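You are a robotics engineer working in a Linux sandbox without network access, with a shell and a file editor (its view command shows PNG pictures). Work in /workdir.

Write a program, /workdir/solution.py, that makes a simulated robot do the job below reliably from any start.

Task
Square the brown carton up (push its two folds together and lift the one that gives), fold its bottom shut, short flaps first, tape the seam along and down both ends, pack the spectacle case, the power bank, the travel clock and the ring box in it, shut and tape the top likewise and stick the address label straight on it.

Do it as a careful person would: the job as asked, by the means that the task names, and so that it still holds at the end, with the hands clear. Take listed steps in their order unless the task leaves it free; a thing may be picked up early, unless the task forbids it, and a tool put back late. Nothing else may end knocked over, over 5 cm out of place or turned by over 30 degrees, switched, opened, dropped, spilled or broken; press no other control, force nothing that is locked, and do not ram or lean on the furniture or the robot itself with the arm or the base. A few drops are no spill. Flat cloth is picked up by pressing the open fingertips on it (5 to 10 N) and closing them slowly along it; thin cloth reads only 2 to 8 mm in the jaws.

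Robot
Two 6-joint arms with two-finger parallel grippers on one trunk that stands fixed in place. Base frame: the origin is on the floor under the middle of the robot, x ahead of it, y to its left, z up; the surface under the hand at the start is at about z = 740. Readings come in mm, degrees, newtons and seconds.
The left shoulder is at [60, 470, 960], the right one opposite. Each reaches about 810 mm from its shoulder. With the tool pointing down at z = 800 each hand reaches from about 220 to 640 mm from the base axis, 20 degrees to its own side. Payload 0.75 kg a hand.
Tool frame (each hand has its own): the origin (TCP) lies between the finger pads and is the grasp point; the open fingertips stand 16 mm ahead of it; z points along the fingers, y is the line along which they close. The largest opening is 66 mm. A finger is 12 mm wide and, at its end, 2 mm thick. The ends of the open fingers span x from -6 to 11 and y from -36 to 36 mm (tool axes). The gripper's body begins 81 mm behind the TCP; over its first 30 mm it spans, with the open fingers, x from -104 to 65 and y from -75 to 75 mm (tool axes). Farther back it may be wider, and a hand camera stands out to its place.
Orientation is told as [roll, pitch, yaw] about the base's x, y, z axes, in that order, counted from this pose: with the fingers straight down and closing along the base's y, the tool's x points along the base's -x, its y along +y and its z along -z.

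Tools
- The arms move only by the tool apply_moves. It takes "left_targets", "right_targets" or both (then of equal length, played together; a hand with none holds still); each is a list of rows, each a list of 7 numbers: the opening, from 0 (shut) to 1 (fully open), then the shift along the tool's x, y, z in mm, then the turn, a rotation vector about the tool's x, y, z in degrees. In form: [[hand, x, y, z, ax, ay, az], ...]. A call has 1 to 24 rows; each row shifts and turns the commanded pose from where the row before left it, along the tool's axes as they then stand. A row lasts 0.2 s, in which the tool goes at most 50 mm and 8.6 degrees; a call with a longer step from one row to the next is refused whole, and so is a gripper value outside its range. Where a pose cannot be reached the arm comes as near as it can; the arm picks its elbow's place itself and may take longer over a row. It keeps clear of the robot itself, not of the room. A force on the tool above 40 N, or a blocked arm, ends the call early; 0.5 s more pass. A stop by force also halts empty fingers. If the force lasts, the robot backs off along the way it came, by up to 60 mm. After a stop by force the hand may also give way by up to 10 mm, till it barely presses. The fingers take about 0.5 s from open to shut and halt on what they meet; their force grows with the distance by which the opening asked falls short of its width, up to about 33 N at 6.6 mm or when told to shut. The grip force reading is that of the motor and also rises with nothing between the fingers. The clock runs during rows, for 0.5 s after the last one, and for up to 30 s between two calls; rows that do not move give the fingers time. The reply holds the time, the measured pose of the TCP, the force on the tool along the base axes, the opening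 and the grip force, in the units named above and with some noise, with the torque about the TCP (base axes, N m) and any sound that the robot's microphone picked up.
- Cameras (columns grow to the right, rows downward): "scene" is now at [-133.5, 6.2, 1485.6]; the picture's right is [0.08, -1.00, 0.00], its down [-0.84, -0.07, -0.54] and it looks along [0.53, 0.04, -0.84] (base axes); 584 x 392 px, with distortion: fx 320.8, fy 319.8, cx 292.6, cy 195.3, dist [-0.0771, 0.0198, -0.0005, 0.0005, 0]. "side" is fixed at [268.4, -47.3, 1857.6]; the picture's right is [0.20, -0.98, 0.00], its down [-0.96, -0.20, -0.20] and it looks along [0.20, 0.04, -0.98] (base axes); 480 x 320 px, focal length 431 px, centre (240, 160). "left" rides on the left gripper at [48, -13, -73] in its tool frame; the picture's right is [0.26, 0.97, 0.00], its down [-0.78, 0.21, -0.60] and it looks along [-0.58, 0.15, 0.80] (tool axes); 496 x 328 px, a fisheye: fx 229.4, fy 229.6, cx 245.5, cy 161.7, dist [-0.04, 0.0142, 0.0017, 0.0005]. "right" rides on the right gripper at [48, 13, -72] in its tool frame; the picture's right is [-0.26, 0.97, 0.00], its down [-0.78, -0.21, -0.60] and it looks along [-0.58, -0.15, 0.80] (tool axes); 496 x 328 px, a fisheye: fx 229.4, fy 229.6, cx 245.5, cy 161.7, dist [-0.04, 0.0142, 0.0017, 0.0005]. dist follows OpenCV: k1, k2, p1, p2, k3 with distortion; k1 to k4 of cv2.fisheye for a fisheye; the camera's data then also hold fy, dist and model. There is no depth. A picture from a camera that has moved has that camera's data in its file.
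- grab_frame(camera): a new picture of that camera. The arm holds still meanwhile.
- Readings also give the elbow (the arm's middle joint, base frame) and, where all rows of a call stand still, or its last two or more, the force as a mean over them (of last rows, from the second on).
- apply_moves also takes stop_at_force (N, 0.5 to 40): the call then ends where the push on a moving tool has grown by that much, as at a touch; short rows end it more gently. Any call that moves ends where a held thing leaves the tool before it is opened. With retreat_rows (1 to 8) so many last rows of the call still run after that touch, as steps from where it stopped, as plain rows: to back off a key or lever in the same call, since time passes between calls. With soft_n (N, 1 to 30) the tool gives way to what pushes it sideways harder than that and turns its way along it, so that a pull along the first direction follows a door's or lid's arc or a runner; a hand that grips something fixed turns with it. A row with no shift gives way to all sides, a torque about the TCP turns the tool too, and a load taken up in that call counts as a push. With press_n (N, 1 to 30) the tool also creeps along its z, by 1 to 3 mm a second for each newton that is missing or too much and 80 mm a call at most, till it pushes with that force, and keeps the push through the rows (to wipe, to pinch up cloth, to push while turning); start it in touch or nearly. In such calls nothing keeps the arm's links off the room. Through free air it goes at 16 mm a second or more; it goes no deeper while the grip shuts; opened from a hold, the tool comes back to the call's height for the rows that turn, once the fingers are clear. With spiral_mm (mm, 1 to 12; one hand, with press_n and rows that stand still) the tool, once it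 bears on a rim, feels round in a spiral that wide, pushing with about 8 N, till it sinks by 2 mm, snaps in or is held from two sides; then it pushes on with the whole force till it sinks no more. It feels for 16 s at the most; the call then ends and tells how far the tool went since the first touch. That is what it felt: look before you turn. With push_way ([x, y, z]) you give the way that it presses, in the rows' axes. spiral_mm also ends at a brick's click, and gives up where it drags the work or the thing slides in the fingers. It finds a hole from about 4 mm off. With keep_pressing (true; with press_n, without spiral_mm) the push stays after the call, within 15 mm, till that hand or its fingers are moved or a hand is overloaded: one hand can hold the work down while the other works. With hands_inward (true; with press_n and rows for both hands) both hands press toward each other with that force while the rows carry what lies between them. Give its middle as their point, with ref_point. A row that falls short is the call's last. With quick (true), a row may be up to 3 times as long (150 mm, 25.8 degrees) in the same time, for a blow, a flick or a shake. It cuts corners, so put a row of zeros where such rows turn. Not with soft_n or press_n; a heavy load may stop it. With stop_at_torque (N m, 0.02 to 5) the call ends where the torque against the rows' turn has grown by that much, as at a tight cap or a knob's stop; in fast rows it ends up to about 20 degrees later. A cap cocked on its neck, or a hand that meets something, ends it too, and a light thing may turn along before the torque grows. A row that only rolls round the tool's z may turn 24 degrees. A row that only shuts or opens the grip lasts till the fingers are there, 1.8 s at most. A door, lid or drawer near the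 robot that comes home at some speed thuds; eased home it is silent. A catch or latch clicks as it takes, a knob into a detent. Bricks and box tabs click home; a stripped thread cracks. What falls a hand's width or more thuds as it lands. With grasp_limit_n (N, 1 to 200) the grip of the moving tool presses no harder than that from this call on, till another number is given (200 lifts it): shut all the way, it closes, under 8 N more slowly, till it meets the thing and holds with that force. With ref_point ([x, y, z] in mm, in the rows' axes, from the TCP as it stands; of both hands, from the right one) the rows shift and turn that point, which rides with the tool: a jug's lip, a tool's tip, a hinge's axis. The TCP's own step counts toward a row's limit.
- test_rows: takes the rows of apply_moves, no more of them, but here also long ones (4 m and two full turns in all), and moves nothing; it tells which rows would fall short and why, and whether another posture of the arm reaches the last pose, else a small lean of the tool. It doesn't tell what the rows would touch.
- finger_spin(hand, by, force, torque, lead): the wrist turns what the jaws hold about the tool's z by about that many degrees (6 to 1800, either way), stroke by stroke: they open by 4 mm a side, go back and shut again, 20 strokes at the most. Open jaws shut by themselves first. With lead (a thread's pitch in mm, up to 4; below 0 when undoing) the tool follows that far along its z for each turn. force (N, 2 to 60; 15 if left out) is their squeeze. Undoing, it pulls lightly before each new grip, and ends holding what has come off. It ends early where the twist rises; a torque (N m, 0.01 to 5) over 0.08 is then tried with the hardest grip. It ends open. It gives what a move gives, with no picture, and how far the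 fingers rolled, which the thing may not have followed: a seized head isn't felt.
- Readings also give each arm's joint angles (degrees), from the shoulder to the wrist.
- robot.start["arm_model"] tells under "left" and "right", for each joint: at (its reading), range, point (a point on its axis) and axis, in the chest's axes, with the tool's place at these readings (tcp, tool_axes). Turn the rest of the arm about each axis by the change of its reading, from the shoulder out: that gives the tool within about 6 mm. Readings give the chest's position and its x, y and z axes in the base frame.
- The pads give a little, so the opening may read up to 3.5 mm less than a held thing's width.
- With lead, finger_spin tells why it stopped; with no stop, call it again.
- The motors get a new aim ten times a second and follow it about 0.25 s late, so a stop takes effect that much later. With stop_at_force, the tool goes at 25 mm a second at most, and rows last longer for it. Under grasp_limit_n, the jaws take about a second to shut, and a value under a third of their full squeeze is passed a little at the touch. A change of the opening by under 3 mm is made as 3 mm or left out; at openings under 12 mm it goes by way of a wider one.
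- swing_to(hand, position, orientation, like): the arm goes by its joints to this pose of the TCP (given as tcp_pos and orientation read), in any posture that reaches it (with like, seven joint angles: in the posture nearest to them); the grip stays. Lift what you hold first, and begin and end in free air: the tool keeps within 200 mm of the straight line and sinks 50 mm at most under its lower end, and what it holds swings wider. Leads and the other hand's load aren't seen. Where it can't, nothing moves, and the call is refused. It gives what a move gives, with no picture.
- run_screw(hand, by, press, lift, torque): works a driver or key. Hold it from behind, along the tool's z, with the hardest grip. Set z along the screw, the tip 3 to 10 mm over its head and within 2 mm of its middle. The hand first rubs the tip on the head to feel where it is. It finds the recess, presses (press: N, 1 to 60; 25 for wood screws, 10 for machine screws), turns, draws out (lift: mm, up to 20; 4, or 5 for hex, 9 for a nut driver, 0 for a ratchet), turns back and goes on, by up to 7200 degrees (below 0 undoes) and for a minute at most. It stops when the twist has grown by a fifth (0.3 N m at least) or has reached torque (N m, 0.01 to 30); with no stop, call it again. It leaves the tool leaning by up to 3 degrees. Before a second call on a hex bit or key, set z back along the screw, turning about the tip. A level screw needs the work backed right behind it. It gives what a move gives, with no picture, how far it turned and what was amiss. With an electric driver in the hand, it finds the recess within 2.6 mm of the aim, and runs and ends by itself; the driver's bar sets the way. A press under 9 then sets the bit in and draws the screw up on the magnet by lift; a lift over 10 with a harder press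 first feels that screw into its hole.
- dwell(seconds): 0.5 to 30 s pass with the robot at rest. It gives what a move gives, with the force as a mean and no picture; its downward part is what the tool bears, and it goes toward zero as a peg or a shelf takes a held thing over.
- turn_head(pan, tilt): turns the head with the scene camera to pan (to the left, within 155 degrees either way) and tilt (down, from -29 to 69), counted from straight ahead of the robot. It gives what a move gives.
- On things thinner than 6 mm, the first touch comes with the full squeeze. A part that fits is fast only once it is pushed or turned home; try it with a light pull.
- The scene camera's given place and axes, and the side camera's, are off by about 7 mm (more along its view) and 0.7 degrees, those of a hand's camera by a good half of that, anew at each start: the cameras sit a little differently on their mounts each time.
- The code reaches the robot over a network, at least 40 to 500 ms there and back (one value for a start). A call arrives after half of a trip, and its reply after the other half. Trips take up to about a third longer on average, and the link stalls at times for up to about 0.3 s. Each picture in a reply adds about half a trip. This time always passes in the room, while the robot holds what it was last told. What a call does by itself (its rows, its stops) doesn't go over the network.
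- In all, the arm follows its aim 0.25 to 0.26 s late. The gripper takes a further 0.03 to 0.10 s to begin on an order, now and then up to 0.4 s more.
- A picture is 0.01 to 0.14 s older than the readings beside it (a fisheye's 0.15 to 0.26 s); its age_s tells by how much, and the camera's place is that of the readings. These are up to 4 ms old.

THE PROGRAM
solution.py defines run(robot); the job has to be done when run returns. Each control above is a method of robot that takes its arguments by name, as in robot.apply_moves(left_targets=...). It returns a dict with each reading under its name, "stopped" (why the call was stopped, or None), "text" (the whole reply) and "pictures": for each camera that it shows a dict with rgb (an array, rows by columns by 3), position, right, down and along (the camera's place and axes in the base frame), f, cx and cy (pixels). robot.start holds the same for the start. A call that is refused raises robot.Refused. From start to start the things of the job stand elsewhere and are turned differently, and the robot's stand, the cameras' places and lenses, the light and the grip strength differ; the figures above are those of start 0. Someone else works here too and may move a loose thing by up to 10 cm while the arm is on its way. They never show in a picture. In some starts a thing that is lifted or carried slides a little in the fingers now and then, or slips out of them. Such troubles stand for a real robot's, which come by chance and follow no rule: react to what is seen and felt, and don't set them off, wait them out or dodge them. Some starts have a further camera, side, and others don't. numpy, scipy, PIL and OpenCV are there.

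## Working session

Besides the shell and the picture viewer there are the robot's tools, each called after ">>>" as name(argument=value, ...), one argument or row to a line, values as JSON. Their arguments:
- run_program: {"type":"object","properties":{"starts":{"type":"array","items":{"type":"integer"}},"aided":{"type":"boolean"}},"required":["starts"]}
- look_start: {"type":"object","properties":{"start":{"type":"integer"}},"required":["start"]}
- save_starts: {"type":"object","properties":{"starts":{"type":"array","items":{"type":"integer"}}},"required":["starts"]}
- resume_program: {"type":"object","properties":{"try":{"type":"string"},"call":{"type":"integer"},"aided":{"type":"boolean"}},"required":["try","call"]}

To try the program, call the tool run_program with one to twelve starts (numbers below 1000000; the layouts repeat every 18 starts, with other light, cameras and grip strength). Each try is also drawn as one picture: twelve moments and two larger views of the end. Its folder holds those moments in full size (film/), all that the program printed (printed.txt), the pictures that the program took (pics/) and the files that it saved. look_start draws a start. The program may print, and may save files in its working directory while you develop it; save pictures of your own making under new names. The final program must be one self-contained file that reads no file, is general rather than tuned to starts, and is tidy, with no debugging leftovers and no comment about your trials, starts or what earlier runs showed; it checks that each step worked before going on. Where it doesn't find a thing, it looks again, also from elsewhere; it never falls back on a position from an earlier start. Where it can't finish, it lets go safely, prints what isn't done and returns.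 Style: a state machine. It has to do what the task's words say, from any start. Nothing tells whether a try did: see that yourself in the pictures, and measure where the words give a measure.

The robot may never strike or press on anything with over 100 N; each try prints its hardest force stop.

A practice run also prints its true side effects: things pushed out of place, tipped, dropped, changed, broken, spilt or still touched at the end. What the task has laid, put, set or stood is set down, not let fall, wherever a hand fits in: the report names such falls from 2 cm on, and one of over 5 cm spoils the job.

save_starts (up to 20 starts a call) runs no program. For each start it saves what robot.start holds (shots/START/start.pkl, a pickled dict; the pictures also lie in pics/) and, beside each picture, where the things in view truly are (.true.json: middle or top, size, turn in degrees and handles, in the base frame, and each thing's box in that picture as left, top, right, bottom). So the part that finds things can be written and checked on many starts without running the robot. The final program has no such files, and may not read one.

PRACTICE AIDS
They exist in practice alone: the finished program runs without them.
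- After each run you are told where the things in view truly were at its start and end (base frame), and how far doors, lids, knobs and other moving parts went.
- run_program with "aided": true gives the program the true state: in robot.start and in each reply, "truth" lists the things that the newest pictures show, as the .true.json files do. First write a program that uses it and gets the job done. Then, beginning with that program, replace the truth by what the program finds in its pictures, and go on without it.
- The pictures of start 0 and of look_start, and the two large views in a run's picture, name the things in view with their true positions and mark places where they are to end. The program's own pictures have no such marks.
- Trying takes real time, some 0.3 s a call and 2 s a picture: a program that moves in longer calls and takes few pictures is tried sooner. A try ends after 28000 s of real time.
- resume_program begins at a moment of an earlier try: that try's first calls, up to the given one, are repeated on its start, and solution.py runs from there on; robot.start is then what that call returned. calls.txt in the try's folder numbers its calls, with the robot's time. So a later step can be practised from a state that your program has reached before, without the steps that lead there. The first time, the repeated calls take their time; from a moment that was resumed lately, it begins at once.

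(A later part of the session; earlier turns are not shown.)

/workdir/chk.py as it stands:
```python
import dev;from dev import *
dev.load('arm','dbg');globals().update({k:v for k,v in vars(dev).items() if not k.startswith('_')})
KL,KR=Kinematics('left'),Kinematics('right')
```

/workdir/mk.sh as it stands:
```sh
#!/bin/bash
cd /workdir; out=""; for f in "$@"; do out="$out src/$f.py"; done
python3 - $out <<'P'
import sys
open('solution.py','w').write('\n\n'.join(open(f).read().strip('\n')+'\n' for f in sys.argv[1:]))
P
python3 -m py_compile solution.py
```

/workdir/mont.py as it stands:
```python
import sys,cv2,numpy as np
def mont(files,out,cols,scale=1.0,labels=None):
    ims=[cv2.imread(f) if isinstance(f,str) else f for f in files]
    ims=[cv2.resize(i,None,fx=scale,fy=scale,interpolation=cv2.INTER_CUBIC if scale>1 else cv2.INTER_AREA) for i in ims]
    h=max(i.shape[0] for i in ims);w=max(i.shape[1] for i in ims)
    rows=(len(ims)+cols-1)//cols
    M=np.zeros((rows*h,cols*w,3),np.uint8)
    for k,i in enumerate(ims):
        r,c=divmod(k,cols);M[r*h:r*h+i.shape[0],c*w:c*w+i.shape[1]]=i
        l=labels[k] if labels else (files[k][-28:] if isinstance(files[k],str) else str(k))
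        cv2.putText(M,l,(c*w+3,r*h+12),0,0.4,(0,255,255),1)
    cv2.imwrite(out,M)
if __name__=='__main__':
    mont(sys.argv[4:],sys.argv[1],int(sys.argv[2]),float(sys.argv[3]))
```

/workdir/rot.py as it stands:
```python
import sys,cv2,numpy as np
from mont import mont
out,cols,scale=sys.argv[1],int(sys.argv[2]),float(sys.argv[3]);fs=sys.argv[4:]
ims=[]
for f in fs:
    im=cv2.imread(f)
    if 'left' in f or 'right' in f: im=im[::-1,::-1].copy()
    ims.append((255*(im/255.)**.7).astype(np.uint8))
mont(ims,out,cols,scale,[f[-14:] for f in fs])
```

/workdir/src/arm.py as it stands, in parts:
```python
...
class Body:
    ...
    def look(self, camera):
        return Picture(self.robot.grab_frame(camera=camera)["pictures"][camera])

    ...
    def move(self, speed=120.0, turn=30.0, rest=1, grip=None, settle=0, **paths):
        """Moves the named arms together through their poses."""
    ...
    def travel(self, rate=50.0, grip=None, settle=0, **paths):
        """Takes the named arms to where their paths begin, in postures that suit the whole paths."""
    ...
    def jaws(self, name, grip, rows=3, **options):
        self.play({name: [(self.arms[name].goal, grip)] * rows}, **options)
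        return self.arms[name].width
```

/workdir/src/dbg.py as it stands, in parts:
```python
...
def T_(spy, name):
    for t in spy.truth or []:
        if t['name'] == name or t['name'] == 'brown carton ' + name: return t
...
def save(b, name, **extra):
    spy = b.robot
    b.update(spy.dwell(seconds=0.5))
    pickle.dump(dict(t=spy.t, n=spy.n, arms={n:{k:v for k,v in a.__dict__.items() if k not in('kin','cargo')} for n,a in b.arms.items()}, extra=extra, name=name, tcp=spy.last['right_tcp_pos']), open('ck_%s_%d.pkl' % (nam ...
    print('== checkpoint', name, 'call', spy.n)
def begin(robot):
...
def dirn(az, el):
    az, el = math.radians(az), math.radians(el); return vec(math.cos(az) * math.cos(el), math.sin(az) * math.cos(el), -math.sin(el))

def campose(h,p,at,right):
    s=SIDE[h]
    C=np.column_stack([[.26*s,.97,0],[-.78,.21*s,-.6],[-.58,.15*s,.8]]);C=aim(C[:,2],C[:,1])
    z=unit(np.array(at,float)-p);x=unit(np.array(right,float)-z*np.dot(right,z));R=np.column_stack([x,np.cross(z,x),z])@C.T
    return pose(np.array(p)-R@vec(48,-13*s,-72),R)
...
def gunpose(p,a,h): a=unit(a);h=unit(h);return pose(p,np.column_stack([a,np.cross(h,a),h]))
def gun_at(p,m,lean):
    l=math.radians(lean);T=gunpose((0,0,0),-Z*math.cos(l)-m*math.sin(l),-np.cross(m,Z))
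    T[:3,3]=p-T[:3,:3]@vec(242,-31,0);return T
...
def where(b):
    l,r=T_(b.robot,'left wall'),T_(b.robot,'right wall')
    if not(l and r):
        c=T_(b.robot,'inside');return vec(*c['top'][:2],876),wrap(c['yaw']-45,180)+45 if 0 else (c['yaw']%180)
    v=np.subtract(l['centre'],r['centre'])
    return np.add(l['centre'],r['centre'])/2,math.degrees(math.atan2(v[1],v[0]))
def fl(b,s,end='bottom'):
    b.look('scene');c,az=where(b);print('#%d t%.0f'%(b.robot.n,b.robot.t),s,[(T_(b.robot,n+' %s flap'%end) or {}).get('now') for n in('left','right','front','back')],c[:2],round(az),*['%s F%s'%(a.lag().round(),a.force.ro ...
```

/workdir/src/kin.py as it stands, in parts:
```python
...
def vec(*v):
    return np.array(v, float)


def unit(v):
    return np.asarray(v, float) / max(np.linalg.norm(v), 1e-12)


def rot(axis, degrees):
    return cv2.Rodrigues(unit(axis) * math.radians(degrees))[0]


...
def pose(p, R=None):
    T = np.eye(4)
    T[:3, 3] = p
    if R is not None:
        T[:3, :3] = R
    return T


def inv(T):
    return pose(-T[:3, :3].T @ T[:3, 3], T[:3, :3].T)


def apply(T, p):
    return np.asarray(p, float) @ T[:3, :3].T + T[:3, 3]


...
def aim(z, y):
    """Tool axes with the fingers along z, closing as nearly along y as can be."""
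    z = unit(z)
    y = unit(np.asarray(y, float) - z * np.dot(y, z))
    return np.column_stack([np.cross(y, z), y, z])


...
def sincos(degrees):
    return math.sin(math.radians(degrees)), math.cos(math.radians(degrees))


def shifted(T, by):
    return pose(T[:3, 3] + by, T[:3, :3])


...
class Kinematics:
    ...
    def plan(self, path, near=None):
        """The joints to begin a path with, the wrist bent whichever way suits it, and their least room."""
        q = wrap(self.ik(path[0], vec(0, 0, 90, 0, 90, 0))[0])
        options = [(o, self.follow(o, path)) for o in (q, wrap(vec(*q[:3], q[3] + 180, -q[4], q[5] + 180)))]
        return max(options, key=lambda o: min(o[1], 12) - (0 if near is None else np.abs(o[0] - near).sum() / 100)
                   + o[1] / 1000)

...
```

View /workdir/v/m.png

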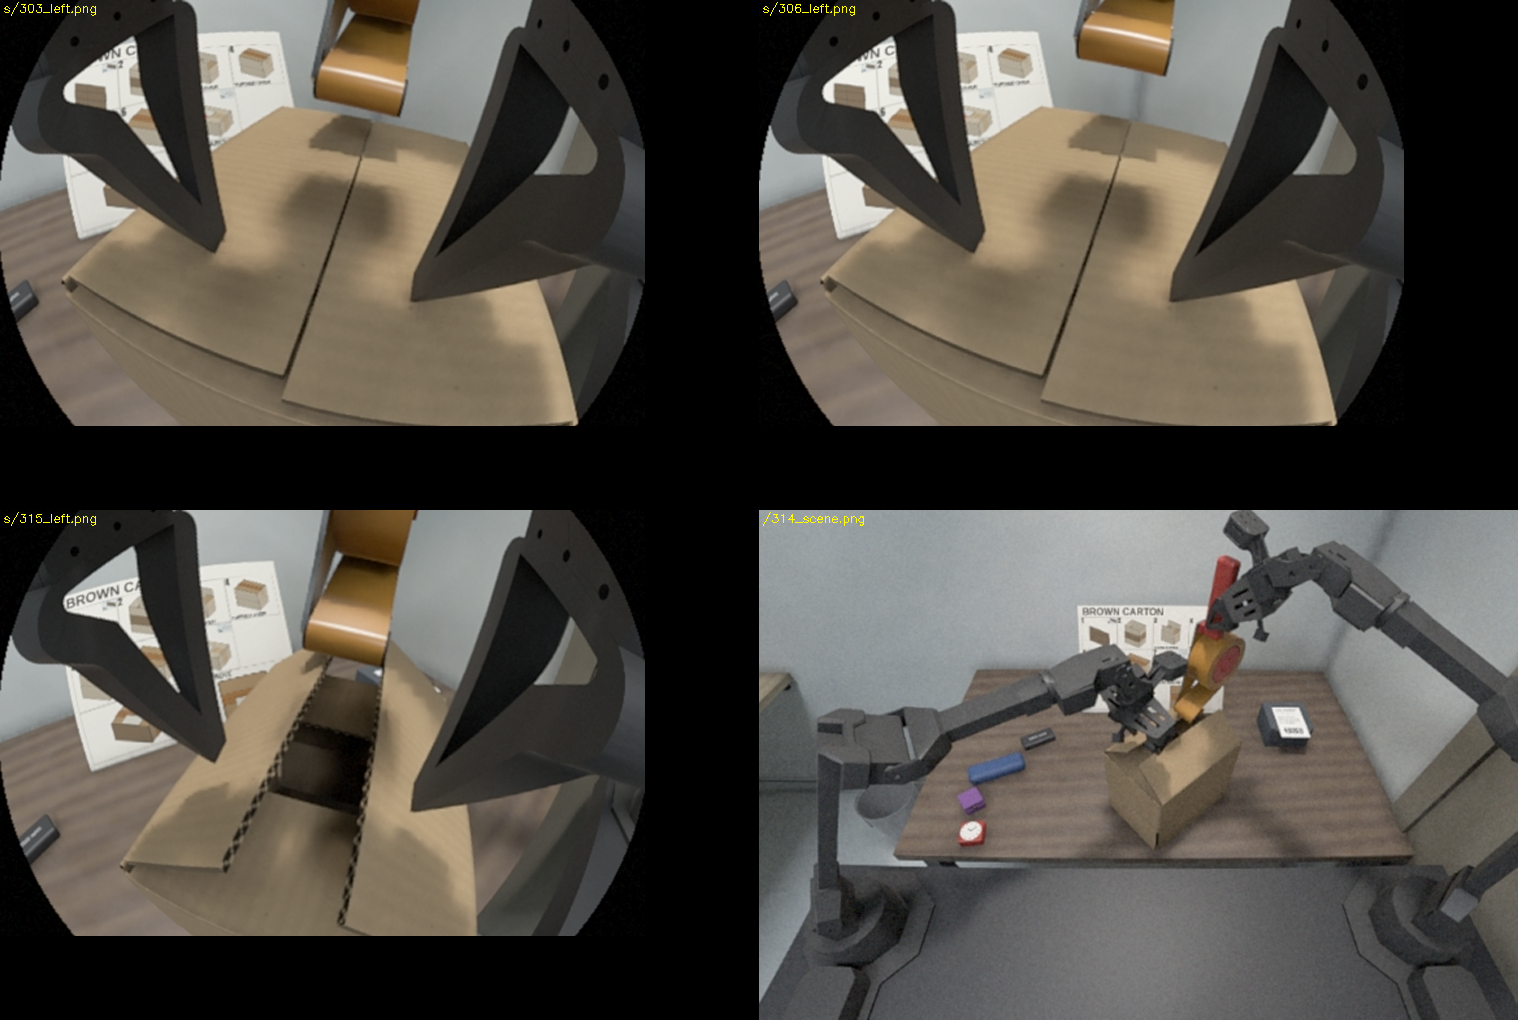

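```bash
cd /workdir
cat > src/e20.py <<'E'
def run(robot):
    b,ck,ex=begin(robot);L,R=b.left,b.right;assert ck
    g=math.radians(45);grip=pose((45,0,0),aim((math.sin(g),0,-math.cos(g)),(0,-1,0)))
    B=ex['B']
    P=lambda x,z,lean=0:B@gun_at(vec(x,6,z),X,lean)@grip
    for x,z,l in((-140,-55,0),(-112,-55,0),(-112,-40,0),(-112,-15,0),(-112,0,0),(-108,0,0),(-95,-3,0),(-70,-3,15),(-60,-3,20)):
        b.move(right=P(x,z,l),speed=30,rest=2);fl(b,'%d %d'%(x,z))
    b.look('left')
    for z in(8,16,22,28,34,45):
        b.move(right=P(-60,z,20),speed=30,rest=2);fl(b,'lift %d'%z);b.look('left')
    G=gunpose((357,-474,771),(1,1,0),Z);up=lambda T,d:pose(T[:3,3]+d*Z,T[:3,:3])
    b.move(right=P(-200,60,0))
    b.travel(right=[up(G@grip,200),G@grip],rate=30);b.move(right=G@grip,speed=50,settle=2);b.jaws('right',1);b.move(right=up(G@grip,200))
    b.travel(right=campose('right',apply(B,(-250,90,20)),apply(B,(-124,0,-20)),B[:3,:3]@vec(0.5,1,0)));b.look('right')
E
./mk.sh kin cam arm dbg e20
```

```text
(no output)
```

>>> resume_program(
  try="045_start10",
  call=221,
  aided=true,
)

```text
start 10: the program ran to its end; ended at 561 s after 49 calls; force stops 0; side effects: parcel back bottom is still touched; parcel front bottom is still touched; picture: runs/047_start10/film.png
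truly, at the start (base frame, mm): brown carton middle [445.0, 45.0, 742.0], turned -90.0 degrees; spectacle case middle [487.0, 369.0, 757.0], turned -67.0 degrees; brown carton inside top [400.0, 45.0, 828.0], turned -90.0 degrees; power bank middle [599.0, 281.0, 751.0], turned -61.0 degrees; travel clock middle [296.0, 381.0, 753.0], turned -83.0 degrees; ring box middle [384.0, 406.0, 757.0], turned -53.0 degrees; address label middle [605.0, -410.0, 815.0], turned -90.0 degrees; brown carton front bottom flap middle [351.0, 45.0, 742.0], turned to 0.0 degrees (shut 90.0, open 0.0); brown carton back bottom flap middle [351.0, -125.0, 752.0], turned to 0.0 degrees (shut 90.0, open 0.0); brown carton left bottom flap middle [355.0, 80.0, 749.0], turned to 0.0 degrees (shut 90.0, open 0.0); brown carton left wall middle [445.0, 80.0, 749.0], turned to 2.0 degrees (shut 90.0, open 0.0); brown carton back wall middle [445.0, -125.0, 752.0], turned to 178.0 degrees (shut 90.0, open 0.0); brown carton front top flap middle [539.0, 45.0, 742.0], turned to 0.0 degrees (shut 90.0, open 0.0); brown carton left top flap middle [535.0, 80.0, 749.0], turned to 0.0 degrees (shut 90.0, open 0.0); brown carton back top flap middle [539.0, -125.0, 752.0], turned to 0.0 degrees (shut 90.0, open 0.0); red tape gun middle [411.0, -396.0, 769.0], turned 45.0 degrees
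truly, at the end (base frame, mm): brown carton middle [343.0, -131.0, 876.0], turned -48.0 degrees; spectacle case middle [487.0, 369.0, 757.0], turned -67.0 degrees; brown carton inside top [407.0, -72.0, 921.0], turned -48.0 degrees; power bank middle [599.0, 281.0, 751.0], turned -61.0 degrees; travel clock middle [296.0, 381.0, 753.0], turned -83.0 degrees; ring box middle [384.0, 406.0, 757.0], turned -53.0 degrees; address label middle [605.0, -410.0, 815.0], turned -90.0 degrees; brown carton left bottom flap middle [355.0, -17.0, 921.0], turned to 92.5 degrees (shut 90.0, open 0.0); brown carton left wall middle [327.0, 16.0, 876.0], turned to 87.7 degrees (shut 90.0, open 0.0); brown carton front bottom flap middle [374.0, -101.0, 927.0], turned to 90.0 degrees (shut 90.0, open 0.0); brown carton right wall middle [491.0, -165.0, 876.0], turned to 87.7 degrees (shut 90.0, open 0.0); brown carton back bottom flap middle [443.0, -48.0, 927.0], turned to 90.3 degrees (shut 90.0, open 0.0); brown carton right bottom flap middle [463.0, -132.0, 923.0], turned to 90.4 degrees (shut 90.0, open 0.0); brown carton back wall middle [475.0, -18.0, 876.0], turned to 92.3 degrees (shut 90.0, open 0.0); brown carton right top flap middle [491.0, -165.0, 787.0], turned to -0.0 degrees (shut 90.0, open 0.0); brown carton left top flap middle [327.0, 16.0, 786.0], turned to -0.0 degrees (shut 90.0, open 0.0)
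truly, parts that move: brown carton front bottom flap turns from 90 (shut) to 0 (open) degrees: 0 at the start, 0 to 90.3 on the way, 90 at the end; brown carton back bottom flap turns from 90 (shut) to 0 (open) degrees: 0 at the start, 0 to 90.3 on the way, 90.3 at the end; brown carton left bottom flap turns from 90 (shut) to 0 (open) degrees: 0 at the start, 0 to 92.6 on the way, 92.5 at the end; brown carton left wall turns from 90 (shut) to 0 (open) degrees: 2 at the start, 2 to 87.7 on the way, 87.7 at the end; brown carton back wall turns from 90 (shut) to 0 (open) degrees: 178 at the start, 92.3 to 178 on the way, 92.3 at the end; brown carton front top flap turns from 90 (shut) to 0 (open) degrees: 0 at the start, 0 to 1.6 on the way, 1.4 at the end; brown carton left top flap turns from 90 (shut) to 0 (open) degrees: 0 at the start, 0 to 0 on the way, -0 at the end; brown carton back top flap turns from 90 (shut) to 0 (open) degrees: 0 at the start, 0 to 0 on the way, 0 at the end
resumed /workdir/runs/045_start10/ck_start_221.pkl
#223 t498 -140 -55 [92.6, 90.0, 89.6, 90.3] [408.5 -74. ] 133 [  0.   2. -21.] F[-3.  3. 17.] [-1. -2.  4.] F[16.  7. -0.]
#225 t500 -112 -55 [92.6, 90.0, 89.6, 90.3] [408.5 -74. ] 133 [  1.   2. -21.] F[-3.  4. 18.] [-7.  8.  2.] F[18.  4.  0.]
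   !! 226 heard: rip
#227 t502 -112 -40 [92.6, 90.0, 89.6, 90.3] [406. -72.] 132 [  1.   2. -21.] F[-3.  5. 18.] [-5.  7.  5.] F[  4.  -3. -13.]
   !! 228 heard: rip
#229 t504 -112 -15 [92.6, 90.0, 89.6, 90.3] [406. -72.] 132 [  1.   2. -21.] F[-3.  4. 17.] [-7.  7.  4.] F[  4.  -4. -13.]
#231 t506 -112 0 [92.6, 90.0, 89.6, 90.3] [406. -72.] 132 [  1.   2. -21.] F[-3.  4. 17.] [-7.  7.  1.] F[  3.  -4. -12.]
   !! 232 heard: rip
#233 t507 -108 0 [92.6, 90.0, 89.6, 90.3] [406. -72.] 132 [  1.   2. -21.] F[-3.  4. 17.] [-6.  7. -4.] F[17.  4.  4.]
#235 t509 -95 -3 [92.6, 90.0, 89.6, 90.3] [406. -72.] 132 [  1.   2. -21.] F[-3.  4. 17.] [-10.  11.  -8.] F[17.  1.  6.]
   !! 236 heard: rip
#237 t513 -70 -3 [92.6, 90.4, 90.3, 90.3] [406. -72.] 132 [  0.   2. -21.] F[-3.  3. 16.] [  1.  -1. -14.] F[-7. -9. -4.]
   !! 238 heard: rip
#239 t515 -60 -3 [92.6, 90.4, 90.3, 90.3] [406. -72.] 132 [  0.   2. -21.] F[-3.  4. 17.] [  2.  -2. -15.] F[-4. -9. -4.]
#242 t517 lift 8 [92.6, 90.4, 90.3, 90.3] [406. -72.] 132 [  0.   2. -21.] F[-3.  4. 17.] [ 6. -5. -5.] F[ -8. -12. -12.]
#245 t519 lift 16 [92.6, 90.4, 90.3, 90.3] [406. -72.] 132 [  0.   2. -21.] F[-3.  4. 17.] [ 5. -4. -6.] F[ -9. -11. -12.]
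#248 t521 lift 22 [92.6, 90.4, 90.3, 90.3] [406. -72.] 132 [  0.   2. -21.] F[-3.  3. 17.] [ 4. -4. -5.] F[ -8. -12. -12.]
#251 t523 lift 28 [92.6, 90.4, 90.3, 90.3] [406. -72.] 132 [  0.   2. -21.] F[-3.  3. 17.] [ 4. -3. -5.] F[ -8. -12. -13.]
#254 t524 lift 34 [92.6, 90.4, 90.3, 90.3] [406. -72.] 132 [  0.   2. -21.] F[-3.  4. 17.] [ 4. -3. -6.] F[ -8. -12. -13.]
#257 t526 lift 45 [92.6, 90.4, 90.2, 90.3] [406. -72.] 132 [  0.   2. -21.] F[-3.  3. 17.] [ 4. -3. -6.] F[ -8. -13. -13.]
   !! 259 heard: snap
```

```bash
cd /workdir; f=($(ls runs/047*/pics/*left.png)); g=($(ls runs/047*/pics/*scene.png)); python3 rot.py v/m.png 3 1.2 ${f[0]} ${f[3]} ${f[6]} ${g[8]} ${g[14]} runs/047*/pics/*right.png
```

```text
(no output)
```

View /workdir/v/m.png

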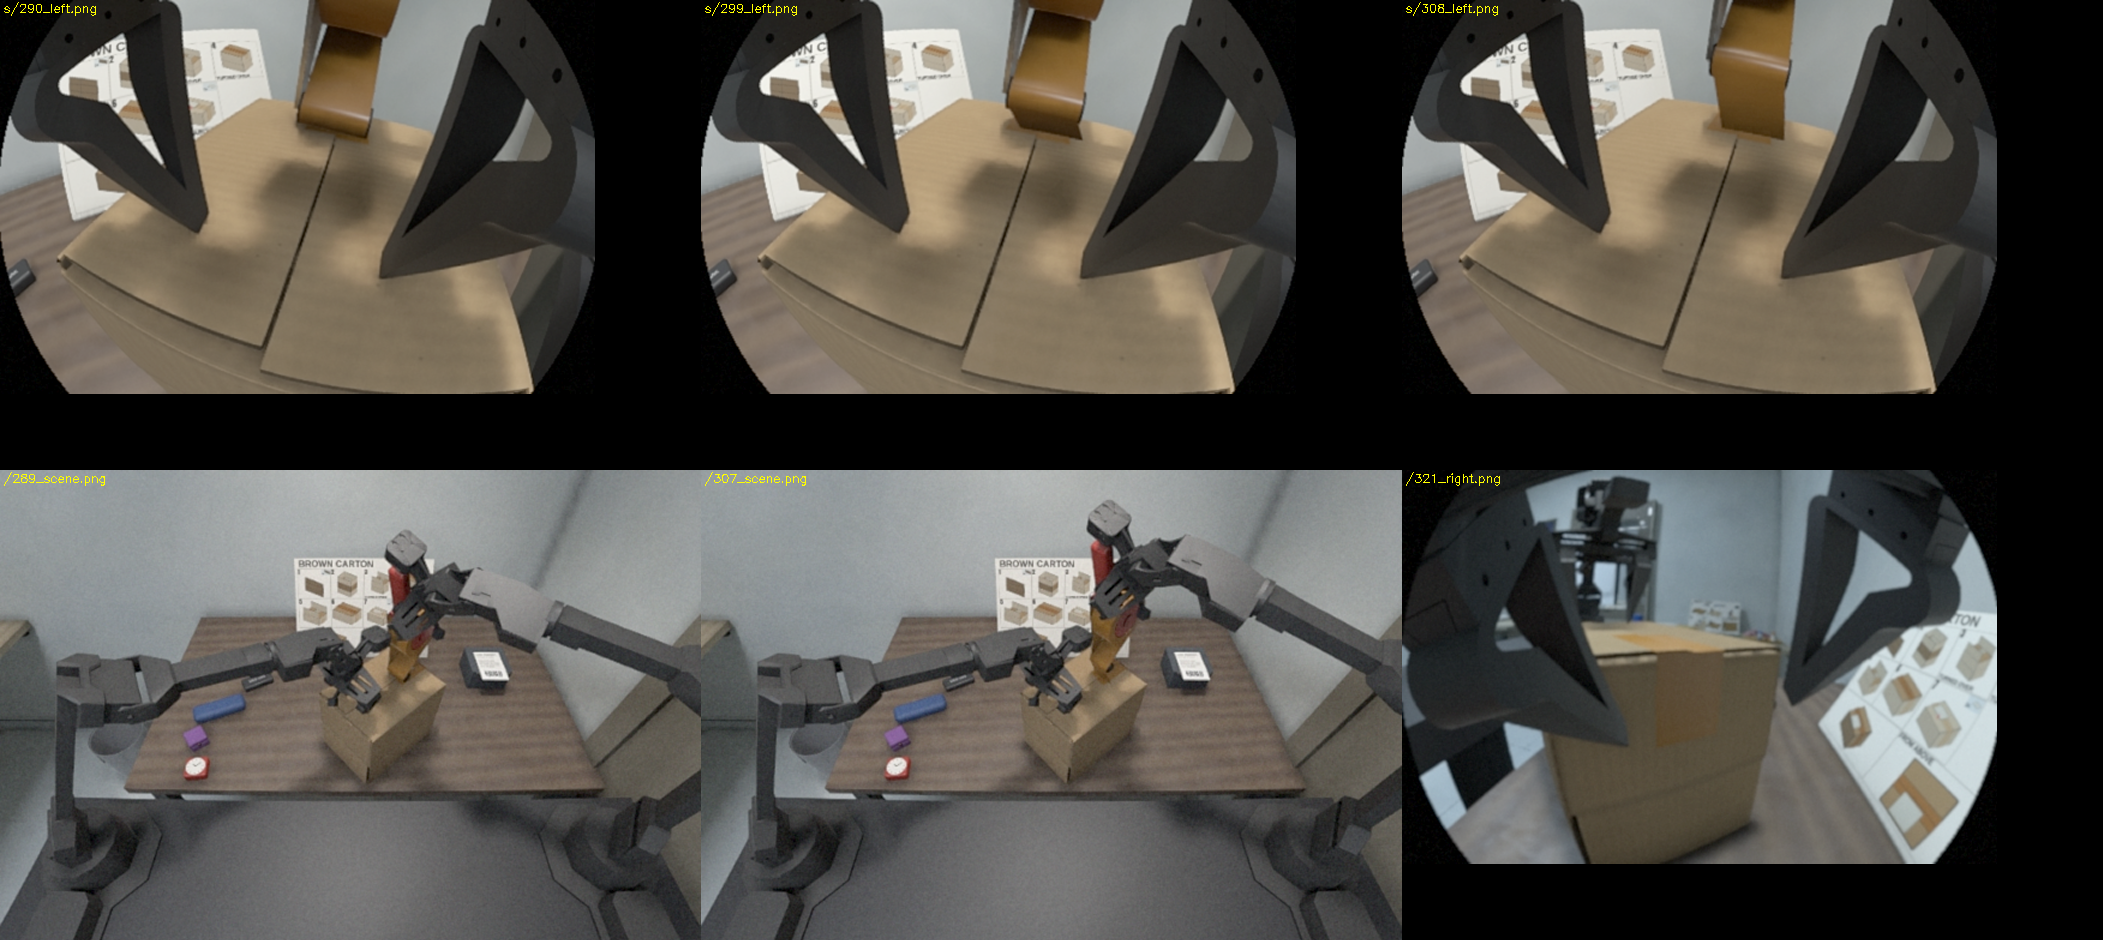

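```bash
cd /workdir
cat > /tmp/a.py <<'E'
import sys;sys.path.insert(0,'/workdir')
from chk import *
g=math.radians(45);grip=pose((45,0,0),aim((math.sin(g),0,-math.cos(g)),(0,-1,0)))
for c in((407,-75),(390,-50),(400,-30),(420,-50)):
  for az in(125,133,140,150):
    out=[]
    for H in(926.5,843):
        B=pose((*c,H),rot(Z,az));P=lambda x,z,lean=0:B@gun_at(vec(x,0,z),X,lean)@grip
        for l in(55,70):
            q,room=KR.plan([P(-170,-55),P(-112,-55),P(-112,14),P(-30,0,10),P(112,0,12),P(112,14,l),P(140,0,l),P(120,-60,l),P(120,-60,20),P(170,-40,20)])
            out.append(round(room))
        z=unit(vec(-.3,.2,-1));T=B@pose(vec(10,-45,-5)-16*z,aim(z,X));out.append(('L',round(KL.plan([shifted(T,50*Z),T])[1])))
    print(c,az,out)
E
python3 /tmp/a.py
```

```text
(407, -75) 125 [-62, -84, ('L', -10), -43, -76, ('L', 14)]
(407, -75) 133 [-14, -33, ('L', 1), 6, -24, ('L', 19)]
(407, -75) 140 [28, 15, ('L', 10), 24, 8, ('L', 21)]
(407, -75) 150 [43, 31, ('L', 20), 30, 22, ('L', 24)]
(390, -50) 125 [-86, -109, ('L', 18), -68, -101, ('L', 23)]
(390, -50) 133 [-39, -59, ('L', 29), -20, -50, ('L', 26)]
(390, -50) 140 [4, -12, ('L', 33), 18, -3, ('L', 28)]
(390, -50) 150 [38, 26, ('L', 35), 31, 17, ('L', 30)]
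(400, -30) 125 [-105, -129, ('L', 25), -88, -121, ('L', 25)]
(400, -30) 133 [-57, -78, ('L', 33), -39, -69, ('L', 28)]
(400, -30) 140 [-14, -30, ('L', 35), 6, -21, ('L', 30)]
(400, -30) 150 [34, 23, ('L', 38), 28, 14, ('L', 32)]
(420, -50) 125 [-86, -108, ('L', -1), -68, -100, ('L', 18)]
(420, -50) 133 [-37, -56, ('L', 11), -18, -47, ('L', 22)]
(420, -50) 140 [7, -8, ('L', 20), 18, 0, ('L', 24)]
(420, -50) 150 [37, 27, ('L', 31), 32, 18, ('L', 27)]
```

```bash
cd /workdir
cat > src/steps.py <<'E'
GRIP=pose((45,0,0),aim((1,0,-1),(0,-1,0)))
def frame(b,H=926.5):
    b.look('scene');c,az=where(b);B=pose((c[0],c[1],H),rot(Z,az%180))
    b.obstacles['carton']=(shifted(B,-50*Z),vec(124,89,136));return B
def pinch(K,s,z,w=0,back=0,end=-1,f=1):
    R=aim(z,f*Y);return K@pose(vec(end*95,s*122,w)-(16+back)*R[:,2],R)
def carry(b,frames,zs,w=0,end=-1,f=1):
    L,R=b.left,b.right;arms=((L,1,zs[0]),(R,-1,zs[1]))
    P={a.name:[pinch(frames[0],s,z,w,75,end,f)]+[pinch(K,s,z,w,0,end,f) for K in frames]+[pinch(frames[-1],s,z,w,50,end,f)] for a,s,z in arms}
    b.obstacles['carton']=(frames[0],vec(136,124,89));b.travel(grip=1,settle=2,**P)
    b.move(**{n:p[1] for n,p in P.items()},speed=60,settle=2)
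    b.move(**{n:p[1] for n,p in P.items()},grip=0,rest=5)
    assert min(L.width,R.width)>.5
    b.move(**{n:p[2:-1] for n,p in P.items()},speed=60,turn=20,rest=2)
    b.move(**{n:p[-2] for n,p in P.items()},grip=.6,rest=4)
    b.move(**{n:p[-1] for n,p in P.items()},speed=60)
def shortfold(B,s,a,r=45):
    sn,cs=sincos(a)
    z=unit(vec(-s*math.tan(math.radians(np.interp(a,(120,165),(14,-3)))),-math.tan(math.radians(28)),-1))
    p=vec(s*(122-r*sn+4*cs),-45,-3+r*cs+4*sn)
    Rm=aim(z,X)
    if Rm[1,0]<0: Rm=aim(z,-X)
    return B@pose(p-16*z,Rm)
def fold_short(b,B,deep,end='bottom'):
    L,R=b.left,b.right
    arc=lambda a0,a1:{a.name:[shortfold(B,s,x) for x in np.linspace(a0,a1,8)] for a,s in((L,1),(R,-1))}
    out={a.name:[shifted(shortfold(B,s,-10),B[:3,0]*s*30+40*Z),shifted(shortfold(B,s,-10),B[:3,0]*s*30)] for a,s in((L,1),(R,-1))}
    b.travel(grip=0,settle=2,**{n:out[n]+arc(0,deep)[n] for n in out})
    b.move(**out,settle=2)
    b.move(**arc(-10,deep),speed=60,rest=2);fl(b,'short at',end)
    b.robot.dwell(seconds=15)
    b.move(**arc(deep,40),speed=60,rest=2)
    b.move(**{n:p[0] for n,p in out.items()});fl(b,'short done',end)
def longfold(B,s,a,x=20,r=65):
    sn,cs=sincos(a)
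    z=unit(vec(-.7,.7,-1) if s<0 else vec(0,-.84,-1))
    p=vec(x,s*(87-r*sn+4*cs),r*cs+4*sn)
    return B@pose(p-16*z,aim(z,np.cross(Z,z)))
def fold_long(b,B,end='bottom'):
    L,R=b.left,b.right;arms=((L,-1),(R,1))
    arc=lambda a0,a1:{a.name:[longfold(B,s,x) for x in np.linspace(a0,a1,8)] for a,s in arms}
    out={a.name:[shifted(longfold(B,s,-10),B[:3,1]*s*20+30*Z),shifted(longfold(B,s,-10),B[:3,1]*s*20)] for a,s in arms}
    b.travel(grip=0,**{n:out[n]+arc(0,90)[n] for n in out})
    b.move(**out,grip=0,settle=2)
    a0=-10
    for a1,F in((2,0),(25,5),(50,7),(70,8),(90,12)):
        sn,cs=sincos((a0+a1)/2 if a1<90 else 90)
        for a,s in arms: a.push=B[:3,:3]@vec(0,-s*cs,-sn)*F
        b.move(**arc(a0,a1),speed=40,rest=2);fl(b,'long %d'%a1,end);a0=a1
    b.robot.dwell(seconds=10)
    for a,s in arms: a.push=np.zeros(3)
    b.move(**{a.name:arc(90,35)[a.name]+[shifted(longfold(B,s,35),30*Z+B[:3,1]*s*50)] for a,s in arms},speed=50);fl(b,'long done',end)
def hold(B,x,h,t=20):
    sn,cs=sincos(t);z=vec(-sn,0,-cs)
    return B@pose(vec(x,0,h)-16*z,aim(z,-Y))
def hold_and_gun(b,B,G,end='bottom'):
    L,R=b.left,b.right
    b.travel(right=[shifted(G@GRIP,100*Z),G@GRIP],left=[hold(B,75,85),hold(B,75,0)],grip=1,settle=2)
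    b.move(left=hold(B,75,-12),speed=40,rest=2);fl(b,'hold',end)
    b.move(right=G@GRIP,speed=50,settle=2)
    b.jaws('right',0,5);R.push=vec(0,0,4)
    b.move(right=shifted(G@GRIP,40*Z),speed=30,rest=3)
    b.move(right=shifted(G@GRIP,200*Z),speed=50,rest=3)
CARGO=apply(inv(GRIP),[(255,-31,0),(242,-44,30),(242,-44,-30),(127,82,25),(127,82,-25),(127,-28,25),(127,-28,-25),(-64,0,0)])
E
cat > src/e21.py <<'E'
def run(robot):
    b,ck,ex=begin(robot);L,R=b.left,b.right;assert ck
    K=lambda c,yaw,a:pose(c,rot(Z,yaw)@rot(Y,a))
    b.look('scene');c,az=where(b);c[2]=876;yaw=az-90
    carry(b,[K(c,yaw,90),K(c+15*Z,yaw,90),K((375,-30,891),30,90),K((395,-60,891),60,90),K((395,-60,874),60,90)],(unit(vec(1,-.3,-.27)),dirn(0,-15)))
    fold_short(b,frame(b),152)
    fold_long(b,frame(b))
    B=frame(b);b.obstacles['carton']=(shifted(B,-65*Z),vec(124,89,120))
    hold_and_gun(b,B,gunpose((357,-474,769),(1,1,0),Z))
    B=frame(b);b.obstacles['carton']=(shifted(B,-93*Z),vec(124,89,95));R.cargo=CARGO
    P=lambda x,z,lean=0:B@gun_at(vec(x,0,z),X,lean)@GRIP
    b.travel(right=[P(-170,-55),P(-112,-55),P(-112,14),P(112,0,12),P(112,14,65),P(120,-60,65)],rate=30,settle=2);fl(b,'ready')
    save(b,'start',B=B)
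    for x,z,l in((-140,-55,0),(-112,-55,0),(-112,-10,0),(-112,8,2),(-108,14,4),(-100,6,6),(-90,-1,8),(-30,-1,8)):
        b.move(right=P(x,z,l),speed=30,rest=2);fl(b,'%d %d w%.1f'%(x,z,R.width))
    b.look('left')
    b.move(left=hold(B,75,20),speed=30);fl(b,'left up');b.look('left')
    b.move(left=hold(B,75,70),speed=60);fl(b,'left up');b.look('left')
    save(b,'mid',B=B)
E
./mk.sh kin cam arm dbg steps e21
```

```text
(no output)
```

>>> resume_program(
  try="037_start10",
  call=73,
  aided=true,
)

```text
start 10: the program ran to its end; ended at 310 s after 98 calls; force stops 0; side effects: parcel gun is still touched; picture: runs/048_start10/film.png
truly, at the start (base frame, mm): brown carton middle [445.0, 45.0, 742.0], turned -90.0 degrees; spectacle case middle [487.0, 369.0, 757.0], turned -67.0 degrees; brown carton inside top [400.0, 45.0, 828.0], turned -90.0 degrees; power bank middle [599.0, 281.0, 751.0], turned -61.0 degrees; travel clock middle [296.0, 381.0, 753.0], turned -83.0 degrees; ring box middle [384.0, 406.0, 757.0], turned -53.0 degrees; address label middle [605.0, -410.0, 815.0], turned -90.0 degrees; brown carton front bottom flap middle [351.0, 45.0, 742.0], turned to 0.0 degrees (shut 90.0, open 0.0); brown carton back bottom flap middle [351.0, -125.0, 752.0], turned to 0.0 degrees (shut 90.0, open 0.0); brown carton left bottom flap middle [355.0, 80.0, 749.0], turned to 0.0 degrees (shut 90.0, open 0.0); brown carton left wall middle [445.0, 80.0, 749.0], turned to 2.0 degrees (shut 90.0, open 0.0); brown carton back wall middle [445.0, -125.0, 752.0], turned to 178.0 degrees (shut 90.0, open 0.0); brown carton front top flap middle [539.0, 45.0, 742.0], turned to 0.0 degrees (shut 90.0, open 0.0); brown carton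 left top flap middle [535.0, 80.0, 749.0], turned to 0.0 degrees (shut 90.0, open 0.0); brown carton back top flap middle [539.0, -125.0, 752.0], turned to 0.0 degrees (shut 90.0, open 0.0); red tape gun middle [411.0, -396.0, 769.0], turned 45.0 degrees
truly, at the end (base frame, mm): brown carton middle [390.0, -88.0, 876.0], turned -45.0 degrees; spectacle case middle [487.0, 369.0, 757.0], turned -67.0 degrees; brown carton inside top [452.0, -26.0, 921.0], turned -45.0 degrees; power bank middle [599.0, 281.0, 751.0], turned -61.0 degrees; travel clock middle [296.0, 381.0, 753.0], turned -83.0 degrees; ring box middle [384.0, 406.0, 757.0], turned -53.0 degrees; address label middle [605.0, -410.0, 815.0], turned -90.0 degrees; red tape gun middle [491.0, -68.0, 1089.0], turned -16.0 degrees; brown carton left bottom flap middle [395.0, 32.0, 920.0], turned to 94.1 degrees (shut 90.0, open 0.0); brown carton back bottom flap middle [480.0, 7.0, 928.0], turned to 88.5 degrees (shut 90.0, open 0.0); brown carton front bottom flap middle [390.0, -88.0, 970.0], turned to -1.0 degrees (shut 90.0, open 0.0); brown carton left wall middle [364.0, 61.0, 876.0], turned to 91.2 degrees (shut 90.0, open 0.0); brown carton back wall middle [510.0, 38.0, 876.0], turned to 88.8 degrees (shut 90.0, open 0.0); brown carton right bottom flap middle [505.0, -81.0, 923.0], turned to 89.6 degrees (shut 90.0, open 0.0); brown carton left top flap middle [364.0, 61.0, 787.0], turned to 0.0 degrees (shut 90.0, open 0.0); brown carton right wall middle [537.0, -111.0, 876.0], turned to 91.2 degrees (shut 90.0, open 0.0)
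truly, parts that move: brown carton front bottom flap turns from 90 (shut) to 0 (open) degrees: 0 at the start, -1.5 to 12.7 on the way, -1 at the end; brown carton back bottom flap turns from 90 (shut) to 0 (open) degrees: 0 at the start, -1.4 to 90.4 on the way, 88.5 at the end; brown carton left bottom flap turns from 90 (shut) to 0 (open) degrees: 0 at the start, -10.8 to 154.3 on the way, 94.1 at the end; brown carton left wall turns from 90 (shut) to 0 (open) degrees: 2 at the start, 2 to 133.5 on the way, 91.2 at the end; brown carton back wall turns from 90 (shut) to 0 (open) degrees: 178 at the start, 46.5 to 178 on the way, 88.8 at the end; brown carton front top flap turns from 90 (shut) to 0 (open) degrees: 0 at the start, -9.6 to 3.7 on the way, -1.1 at the end; brown carton left top flap turns from 90 (shut) to 0 (open) degrees: 0 at the start, 0 to 0 on the way, 0 at the end; brown carton back top flap turns from 90 (shut) to 0 (open) degrees: 0 at the start, 0 to 12.6 on the way, 3.2 at the end
]
#99 t180 short done [94.2, 78.2, -1.4, -1.4] [398.5 -59. ] 148 [0. 1. 2.] F[  4. -16.   2.] [ 1.  1. -9.] F[-23. -12.  -8.]
TIGHT left [-1, 281, 3]
#111 t206 long 2 [94.2, 78.2, -0.3, -1.4] [398.5 -57.5] 147 [-2. -0.  1.] F[-9.  9. -2.] [-0.  1.  2.] F[-6. -9. -4.]
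#113 t208 long 25 [94.1, 78.8, 12.7, 13.3] [404.5 -51.5] 143 [-9. -7. -2.] F[-1. 17.  2.] [1. 2. 2.] F[-14. -20.  -0.]
#115 t210 long 50 [94.1, 80.1, 1.7, 26.5] [427. -36.] 136 [-38. -27. -12.] F[18. 18. 14.] [ 9.  4. 12.] F[-22. -25.   0.]
#117 t212 long 70 [94.1, 81.0, -0.7, 30.5] [438. -37.] 134 [-52. -35. -28.] F[20. 21. 23.] [14.  6. 19.] F[-23. -25.   1.]
#119 t214 long 90 [94.0, 90.5, -1.1, 86.1] [446. -28.] 134 [ 2. -2. 12.] F[ 5. -0.  8.] [10.  1.  7.] F[-8. -5. 13.]
#122 t228 long done [94.2, 85.8, -1.0, 49.4] [448. -27.] 135 [-0.  1.  4.] F[-1. -1. -6.] [-1.  1. -0.] F[ 7. 11. -0.]
#132 t252 hold [94.1, 90.2, -1.0, 90.3] [452. -27.] 135 [ -0.   5. -20.] F[-0. -2. 22.] [-0. -0.  0.] F[ 1.  0. -6.]
ROOM right -41.96878009931481 [ 24.8  24.5  65.3  18.9  48.7 -27.3]
#146 t283 ready [94.1, 91.1, -1.0, 90.4] [452. -27.] 135 [ -1.   6. -20.] F[-2.  2. 19.] [ 1. -1.  0.] F[-15.  -6. -10.]
== checkpoint start call 147
#149 t287 -140 -55 w21.7 [94.1, 91.1, -1.0, 90.4] [452. -27.] 135 [ -1.   6. -20.] F[-3.  2. 18.] [-2. -1.  9.] F[20. 10. -0.]
#151 t289 -112 -55 w21.8 [94.1, 91.1, -1.0, 90.4] [452. -27.] 135 [ -1.   6. -20.] F[-3.  2. 19.] [-10.   9.   6.] F[22.  7.  0.]
#153 t292 -112 -10 w21.8 [94.1, 91.1, -1.0, 90.4] [452. -27.] 135 [ -1.   6. -20.] F[-3.  2. 18.] [-8.  9.  4.] F[-10. -12. -13.]
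#155 t294 -112 8 w21.8 [94.1, 91.1, -1.0, 90.4] [452. -27.] 135 [ -1.   6. -20.] F[-2.  1. 17.] [-4.  3.  1.] F[-11. -10. -12.]
#157 t296 -108 14 w21.7 [94.1, 91.4, -1.0, 90.4] [452. -27.] 135 [ -1.   6. -20.] F[-3.  1. 18.] [-1. -1.  4.] F[ -0.  -1. -12.]
#159 t298 -100 6 w21.7 [94.1, 91.4, -1.0, 90.4] [452. -27.] 135 [ -1.   6. -20.] F[-2.  2. 17.] [-2.  1. -3.] F[17. 12.  8.]
#161 t300 -90 -1 w21.7 [94.1, 91.5, -1.0, 90.4] [452. -26.] 135 [ -1.   6. -20.] F[-3.  2. 17.] [ -2.   1. -11.] F[15. 11. 10.]
#163 t304 -30 -1 w21.7 [94.1, 91.6, -1.0, 90.4] [452. -26.] 135 [ -1.   6. -20.] F[-3.  2. 18.] [  2.   2. -11.] F[-10. -12. -13.]
#166 t306 left up [94.1, 89.7, -1.0, 89.4] [452. -26.] 135 [ 0.  1. -6.] F[-4.  6. -5.] [  2.   1. -12.] F[ -7. -10. -10.]
#169 t308 left up [94.1, 89.6, -1.0, 88.8] [450.5 -25. ] 135 [0. 1. 3.] F[-0.  2. -6.] [  1.   1. -13.] F[-6. -8. -8.]
== checkpoint mid call 171
```

```bash
cd /workdir; cut -c1-170 runs/048*/printed.txt | head -22
```

```text
resumed /workdir/runs/037_start10/ck_stood_73.pkl
#95 t160 short at [153.9, 130.7, -1.5, -1.4] [402. -59.] 148 [-6.  1. -9.] F[-4. 14.  3.] [  4.  -2. -14.] F[12. 11.  4.]
#99 t180 short done [94.2, 78.2, -1.4, -1.4] [398.5 -59. ] 148 [0. 1. 2.] F[  4. -16.   2.] [ 1.  1. -9.] F[-23. -12.  -8.]
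TIGHT left [-1, 281, 3]
#111 t206 long 2 [94.2, 78.2, -0.3, -1.4] [398.5 -57.5] 147 [-2. -0.  1.] F[-9.  9. -2.] [-0.  1.  2.] F[-6. -9. -4.]
#113 t208 long 25 [94.1, 78.8, 12.7, 13.3] [404.5 -51.5] 143 [-9. -7. -2.] F[-1. 17.  2.] [1. 2. 2.] F[-14. -20.  -0.]
#115 t210 long 50 [94.1, 80.1, 1.7, 26.5] [427. -36.] 136 [-38. -27. -12.] F[18. 18. 14.] [ 9.  4. 12.] F[-22. -25.   0.]
#117 t212 long 70 [94.1, 81.0, -0.7, 30.5] [438. -37.] 134 [-52. -35. -28.] F[20. 21. 23.] [14.  6. 19.] F[-23. -25.   1.]
#119 t214 long 90 [94.0, 90.5, -1.1, 86.1] [446. -28.] 134 [ 2. -2. 12.] F[ 5. -0.  8.] [10.  1.  7.] F[-8. -5. 13.]
#122 t228 long done [94.2, 85.8, -1.0, 49.4] [448. -27.] 135 [-0.  1.  4.] F[-1. -1. -6.] [-1.  1. -0.] F[ 7. 11. -0.]
#132 t252 hold [94.1, 90.2, -1.0, 90.3] [452. -27.] 135 [ -0.   5. -20.] F[-0. -2. 22.] [-0. -0.  0.] F[ 1.  0. -6.]
ROOM right -41.96878009931481 [ 24.8  24.5  65.3  18.9  48.7 -27.3]
#146 t283 ready [94.1, 91.1, -1.0, 90.4] [452. -27.] 135 [ -1.   6. -20.] F[-2.  2. 19.] [ 1. -1.  0.] F[-15.  -6. -10.]
== checkpoint start call 147
#149 t287 -140 -55 w21.7 [94.1, 91.1, -1.0, 90.4] [452. -27.] 135 [ -1.   6. -20.] F[-3.  2. 18.] [-2. -1.  9.] F[20. 10. -0.]
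#151 t289 -112 -55 w21.8 [94.1, 91.1, -1.0, 90.4] [452. -27.] 135 [ -1.   6. -20.] F[-3.  2. 19.] [-10.   9.   6.] F[22.  7.  0.]
#153 t292 -112 -10 w21.8 [94.1, 91.1, -1.0, 90.4] [452. -27.] 135 [ -1.   6. -20.] F[-3.  2. 18.] [-8.  9.  4.] F[-10. -12. -13.]
#155 t294 -112 8 w21.8 [94.1, 91.1, -1.0, 90.4] [452. -27.] 135 [ -1.   6. -20.] F[-2.  1. 17.] [-4.  3.  1.] F[-11. -10. -12.]
#157 t296 -108 14 w21.7 [94.1, 91.4, -1.0, 90.4] [452. -27.] 135 [ -1.   6. -20.] F[-3.  1. 18.] [-1. -1.  4.] F[ -0.  -1. -12.]
#159 t298 -100 6 w21.7 [94.1, 91.4, -1.0, 90.4] [452. -27.] 135 [ -1.   6. -20.] F[-2.  2. 17.] [-2.  1. -3.] F[17. 12.  8.]
#161 t300 -90 -1 w21.7 [94.1, 91.5, -1.0, 90.4] [452. -26.] 135 [ -1.   6. -20.] F[-3.  2. 17.] [ -2.   1. -11.] F[15. 11. 10.]
#163 t304 -30 -1 w21.7 [94.1, 91.6, -1.0, 90.4] [452. -26.] 135 [ -1.   6. -20.] F[-3.  2. 18.] [  2.   2. -11.] F[-10. -12. -13.]
```

```bash
cd /workdir; g=($(ls runs/048*/pics/*scene.png)); h=($(ls runs/041*/pics/*scene.png)); python3 - ${g[2]} ${g[3]} ${h[16]} <<'E'
import sys,cv2,numpy as np
ims=[cv2.resize(cv2.imread(x)[40:280,200:470],None,fx=2.5,fy=2.5,interpolation=cv2.INTER_CUBIC) for x in sys.argv[1:]]
cv2.imwrite('v/m.png',(255*(np.hstack(ims)/255.)**.6).astype('uint8'))
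E
```

```text
(no output)
```

View /workdir/v/m.png

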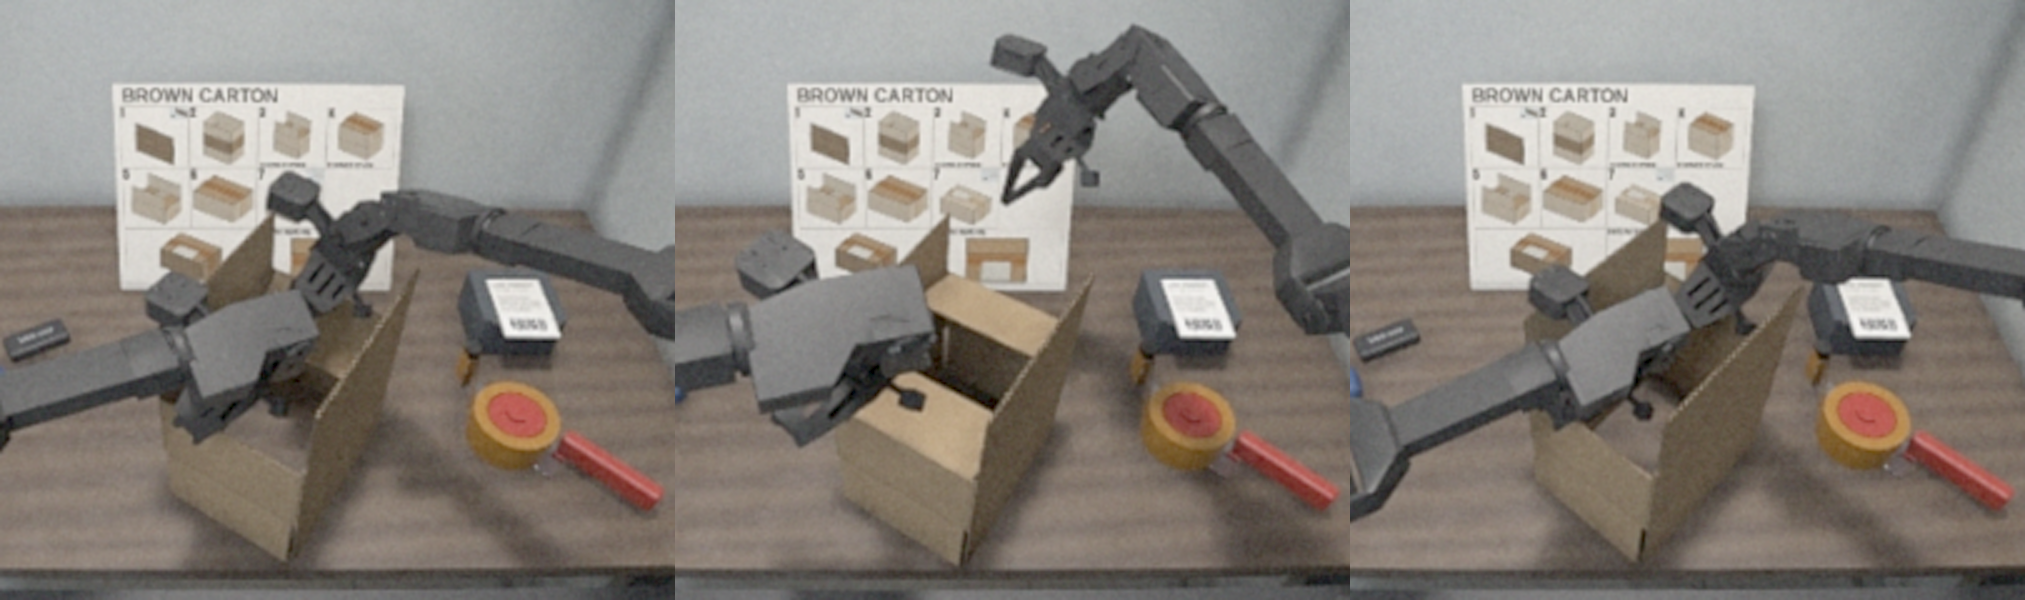

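```bash
cd /workdir; cat > src/e22.py <<'E'
def run(robot):
    b,ck,ex=begin(robot);L,R=b.left,b.right;assert ck
    B=frame(b)
    arc=lambda a0,a1:{a.name:[shortfold(B,s,x,55) for x in np.linspace(a0,a1,8)] for a,s in((L,1),(R,-1))}
    b.move(**arc(30,40),speed=60,rest=2)
    def f(s):
        b.look('scene');print('#%d t%.0f'%(b.robot.n,b.robot.t),s,[(T_(b.robot,n+' bottom flap') or {}).get('now') for n in('left','right')])
    for hold,sp in((30,240),(0,10),(30,60),(120,240),(0,240)):
        b.move(**arc(40,133),speed=60,rest=2);f('at')
        for i in range(0,hold,30): b.robot.dwell(seconds=min(30,hold))
        f('held %d'%hold)
        b.move(**arc(133,40),speed=sp,turn=40,rest=2);f('   back %d'%sp)
    b.move(**arc(40,100),speed=60,rest=2);f('at');b.robot.dwell(seconds=20);b.move(**arc(100,40),speed=60,rest=2);f('   back')
E
./mk.sh kin cam arm dbg steps e22
```

```text
(no output)
```

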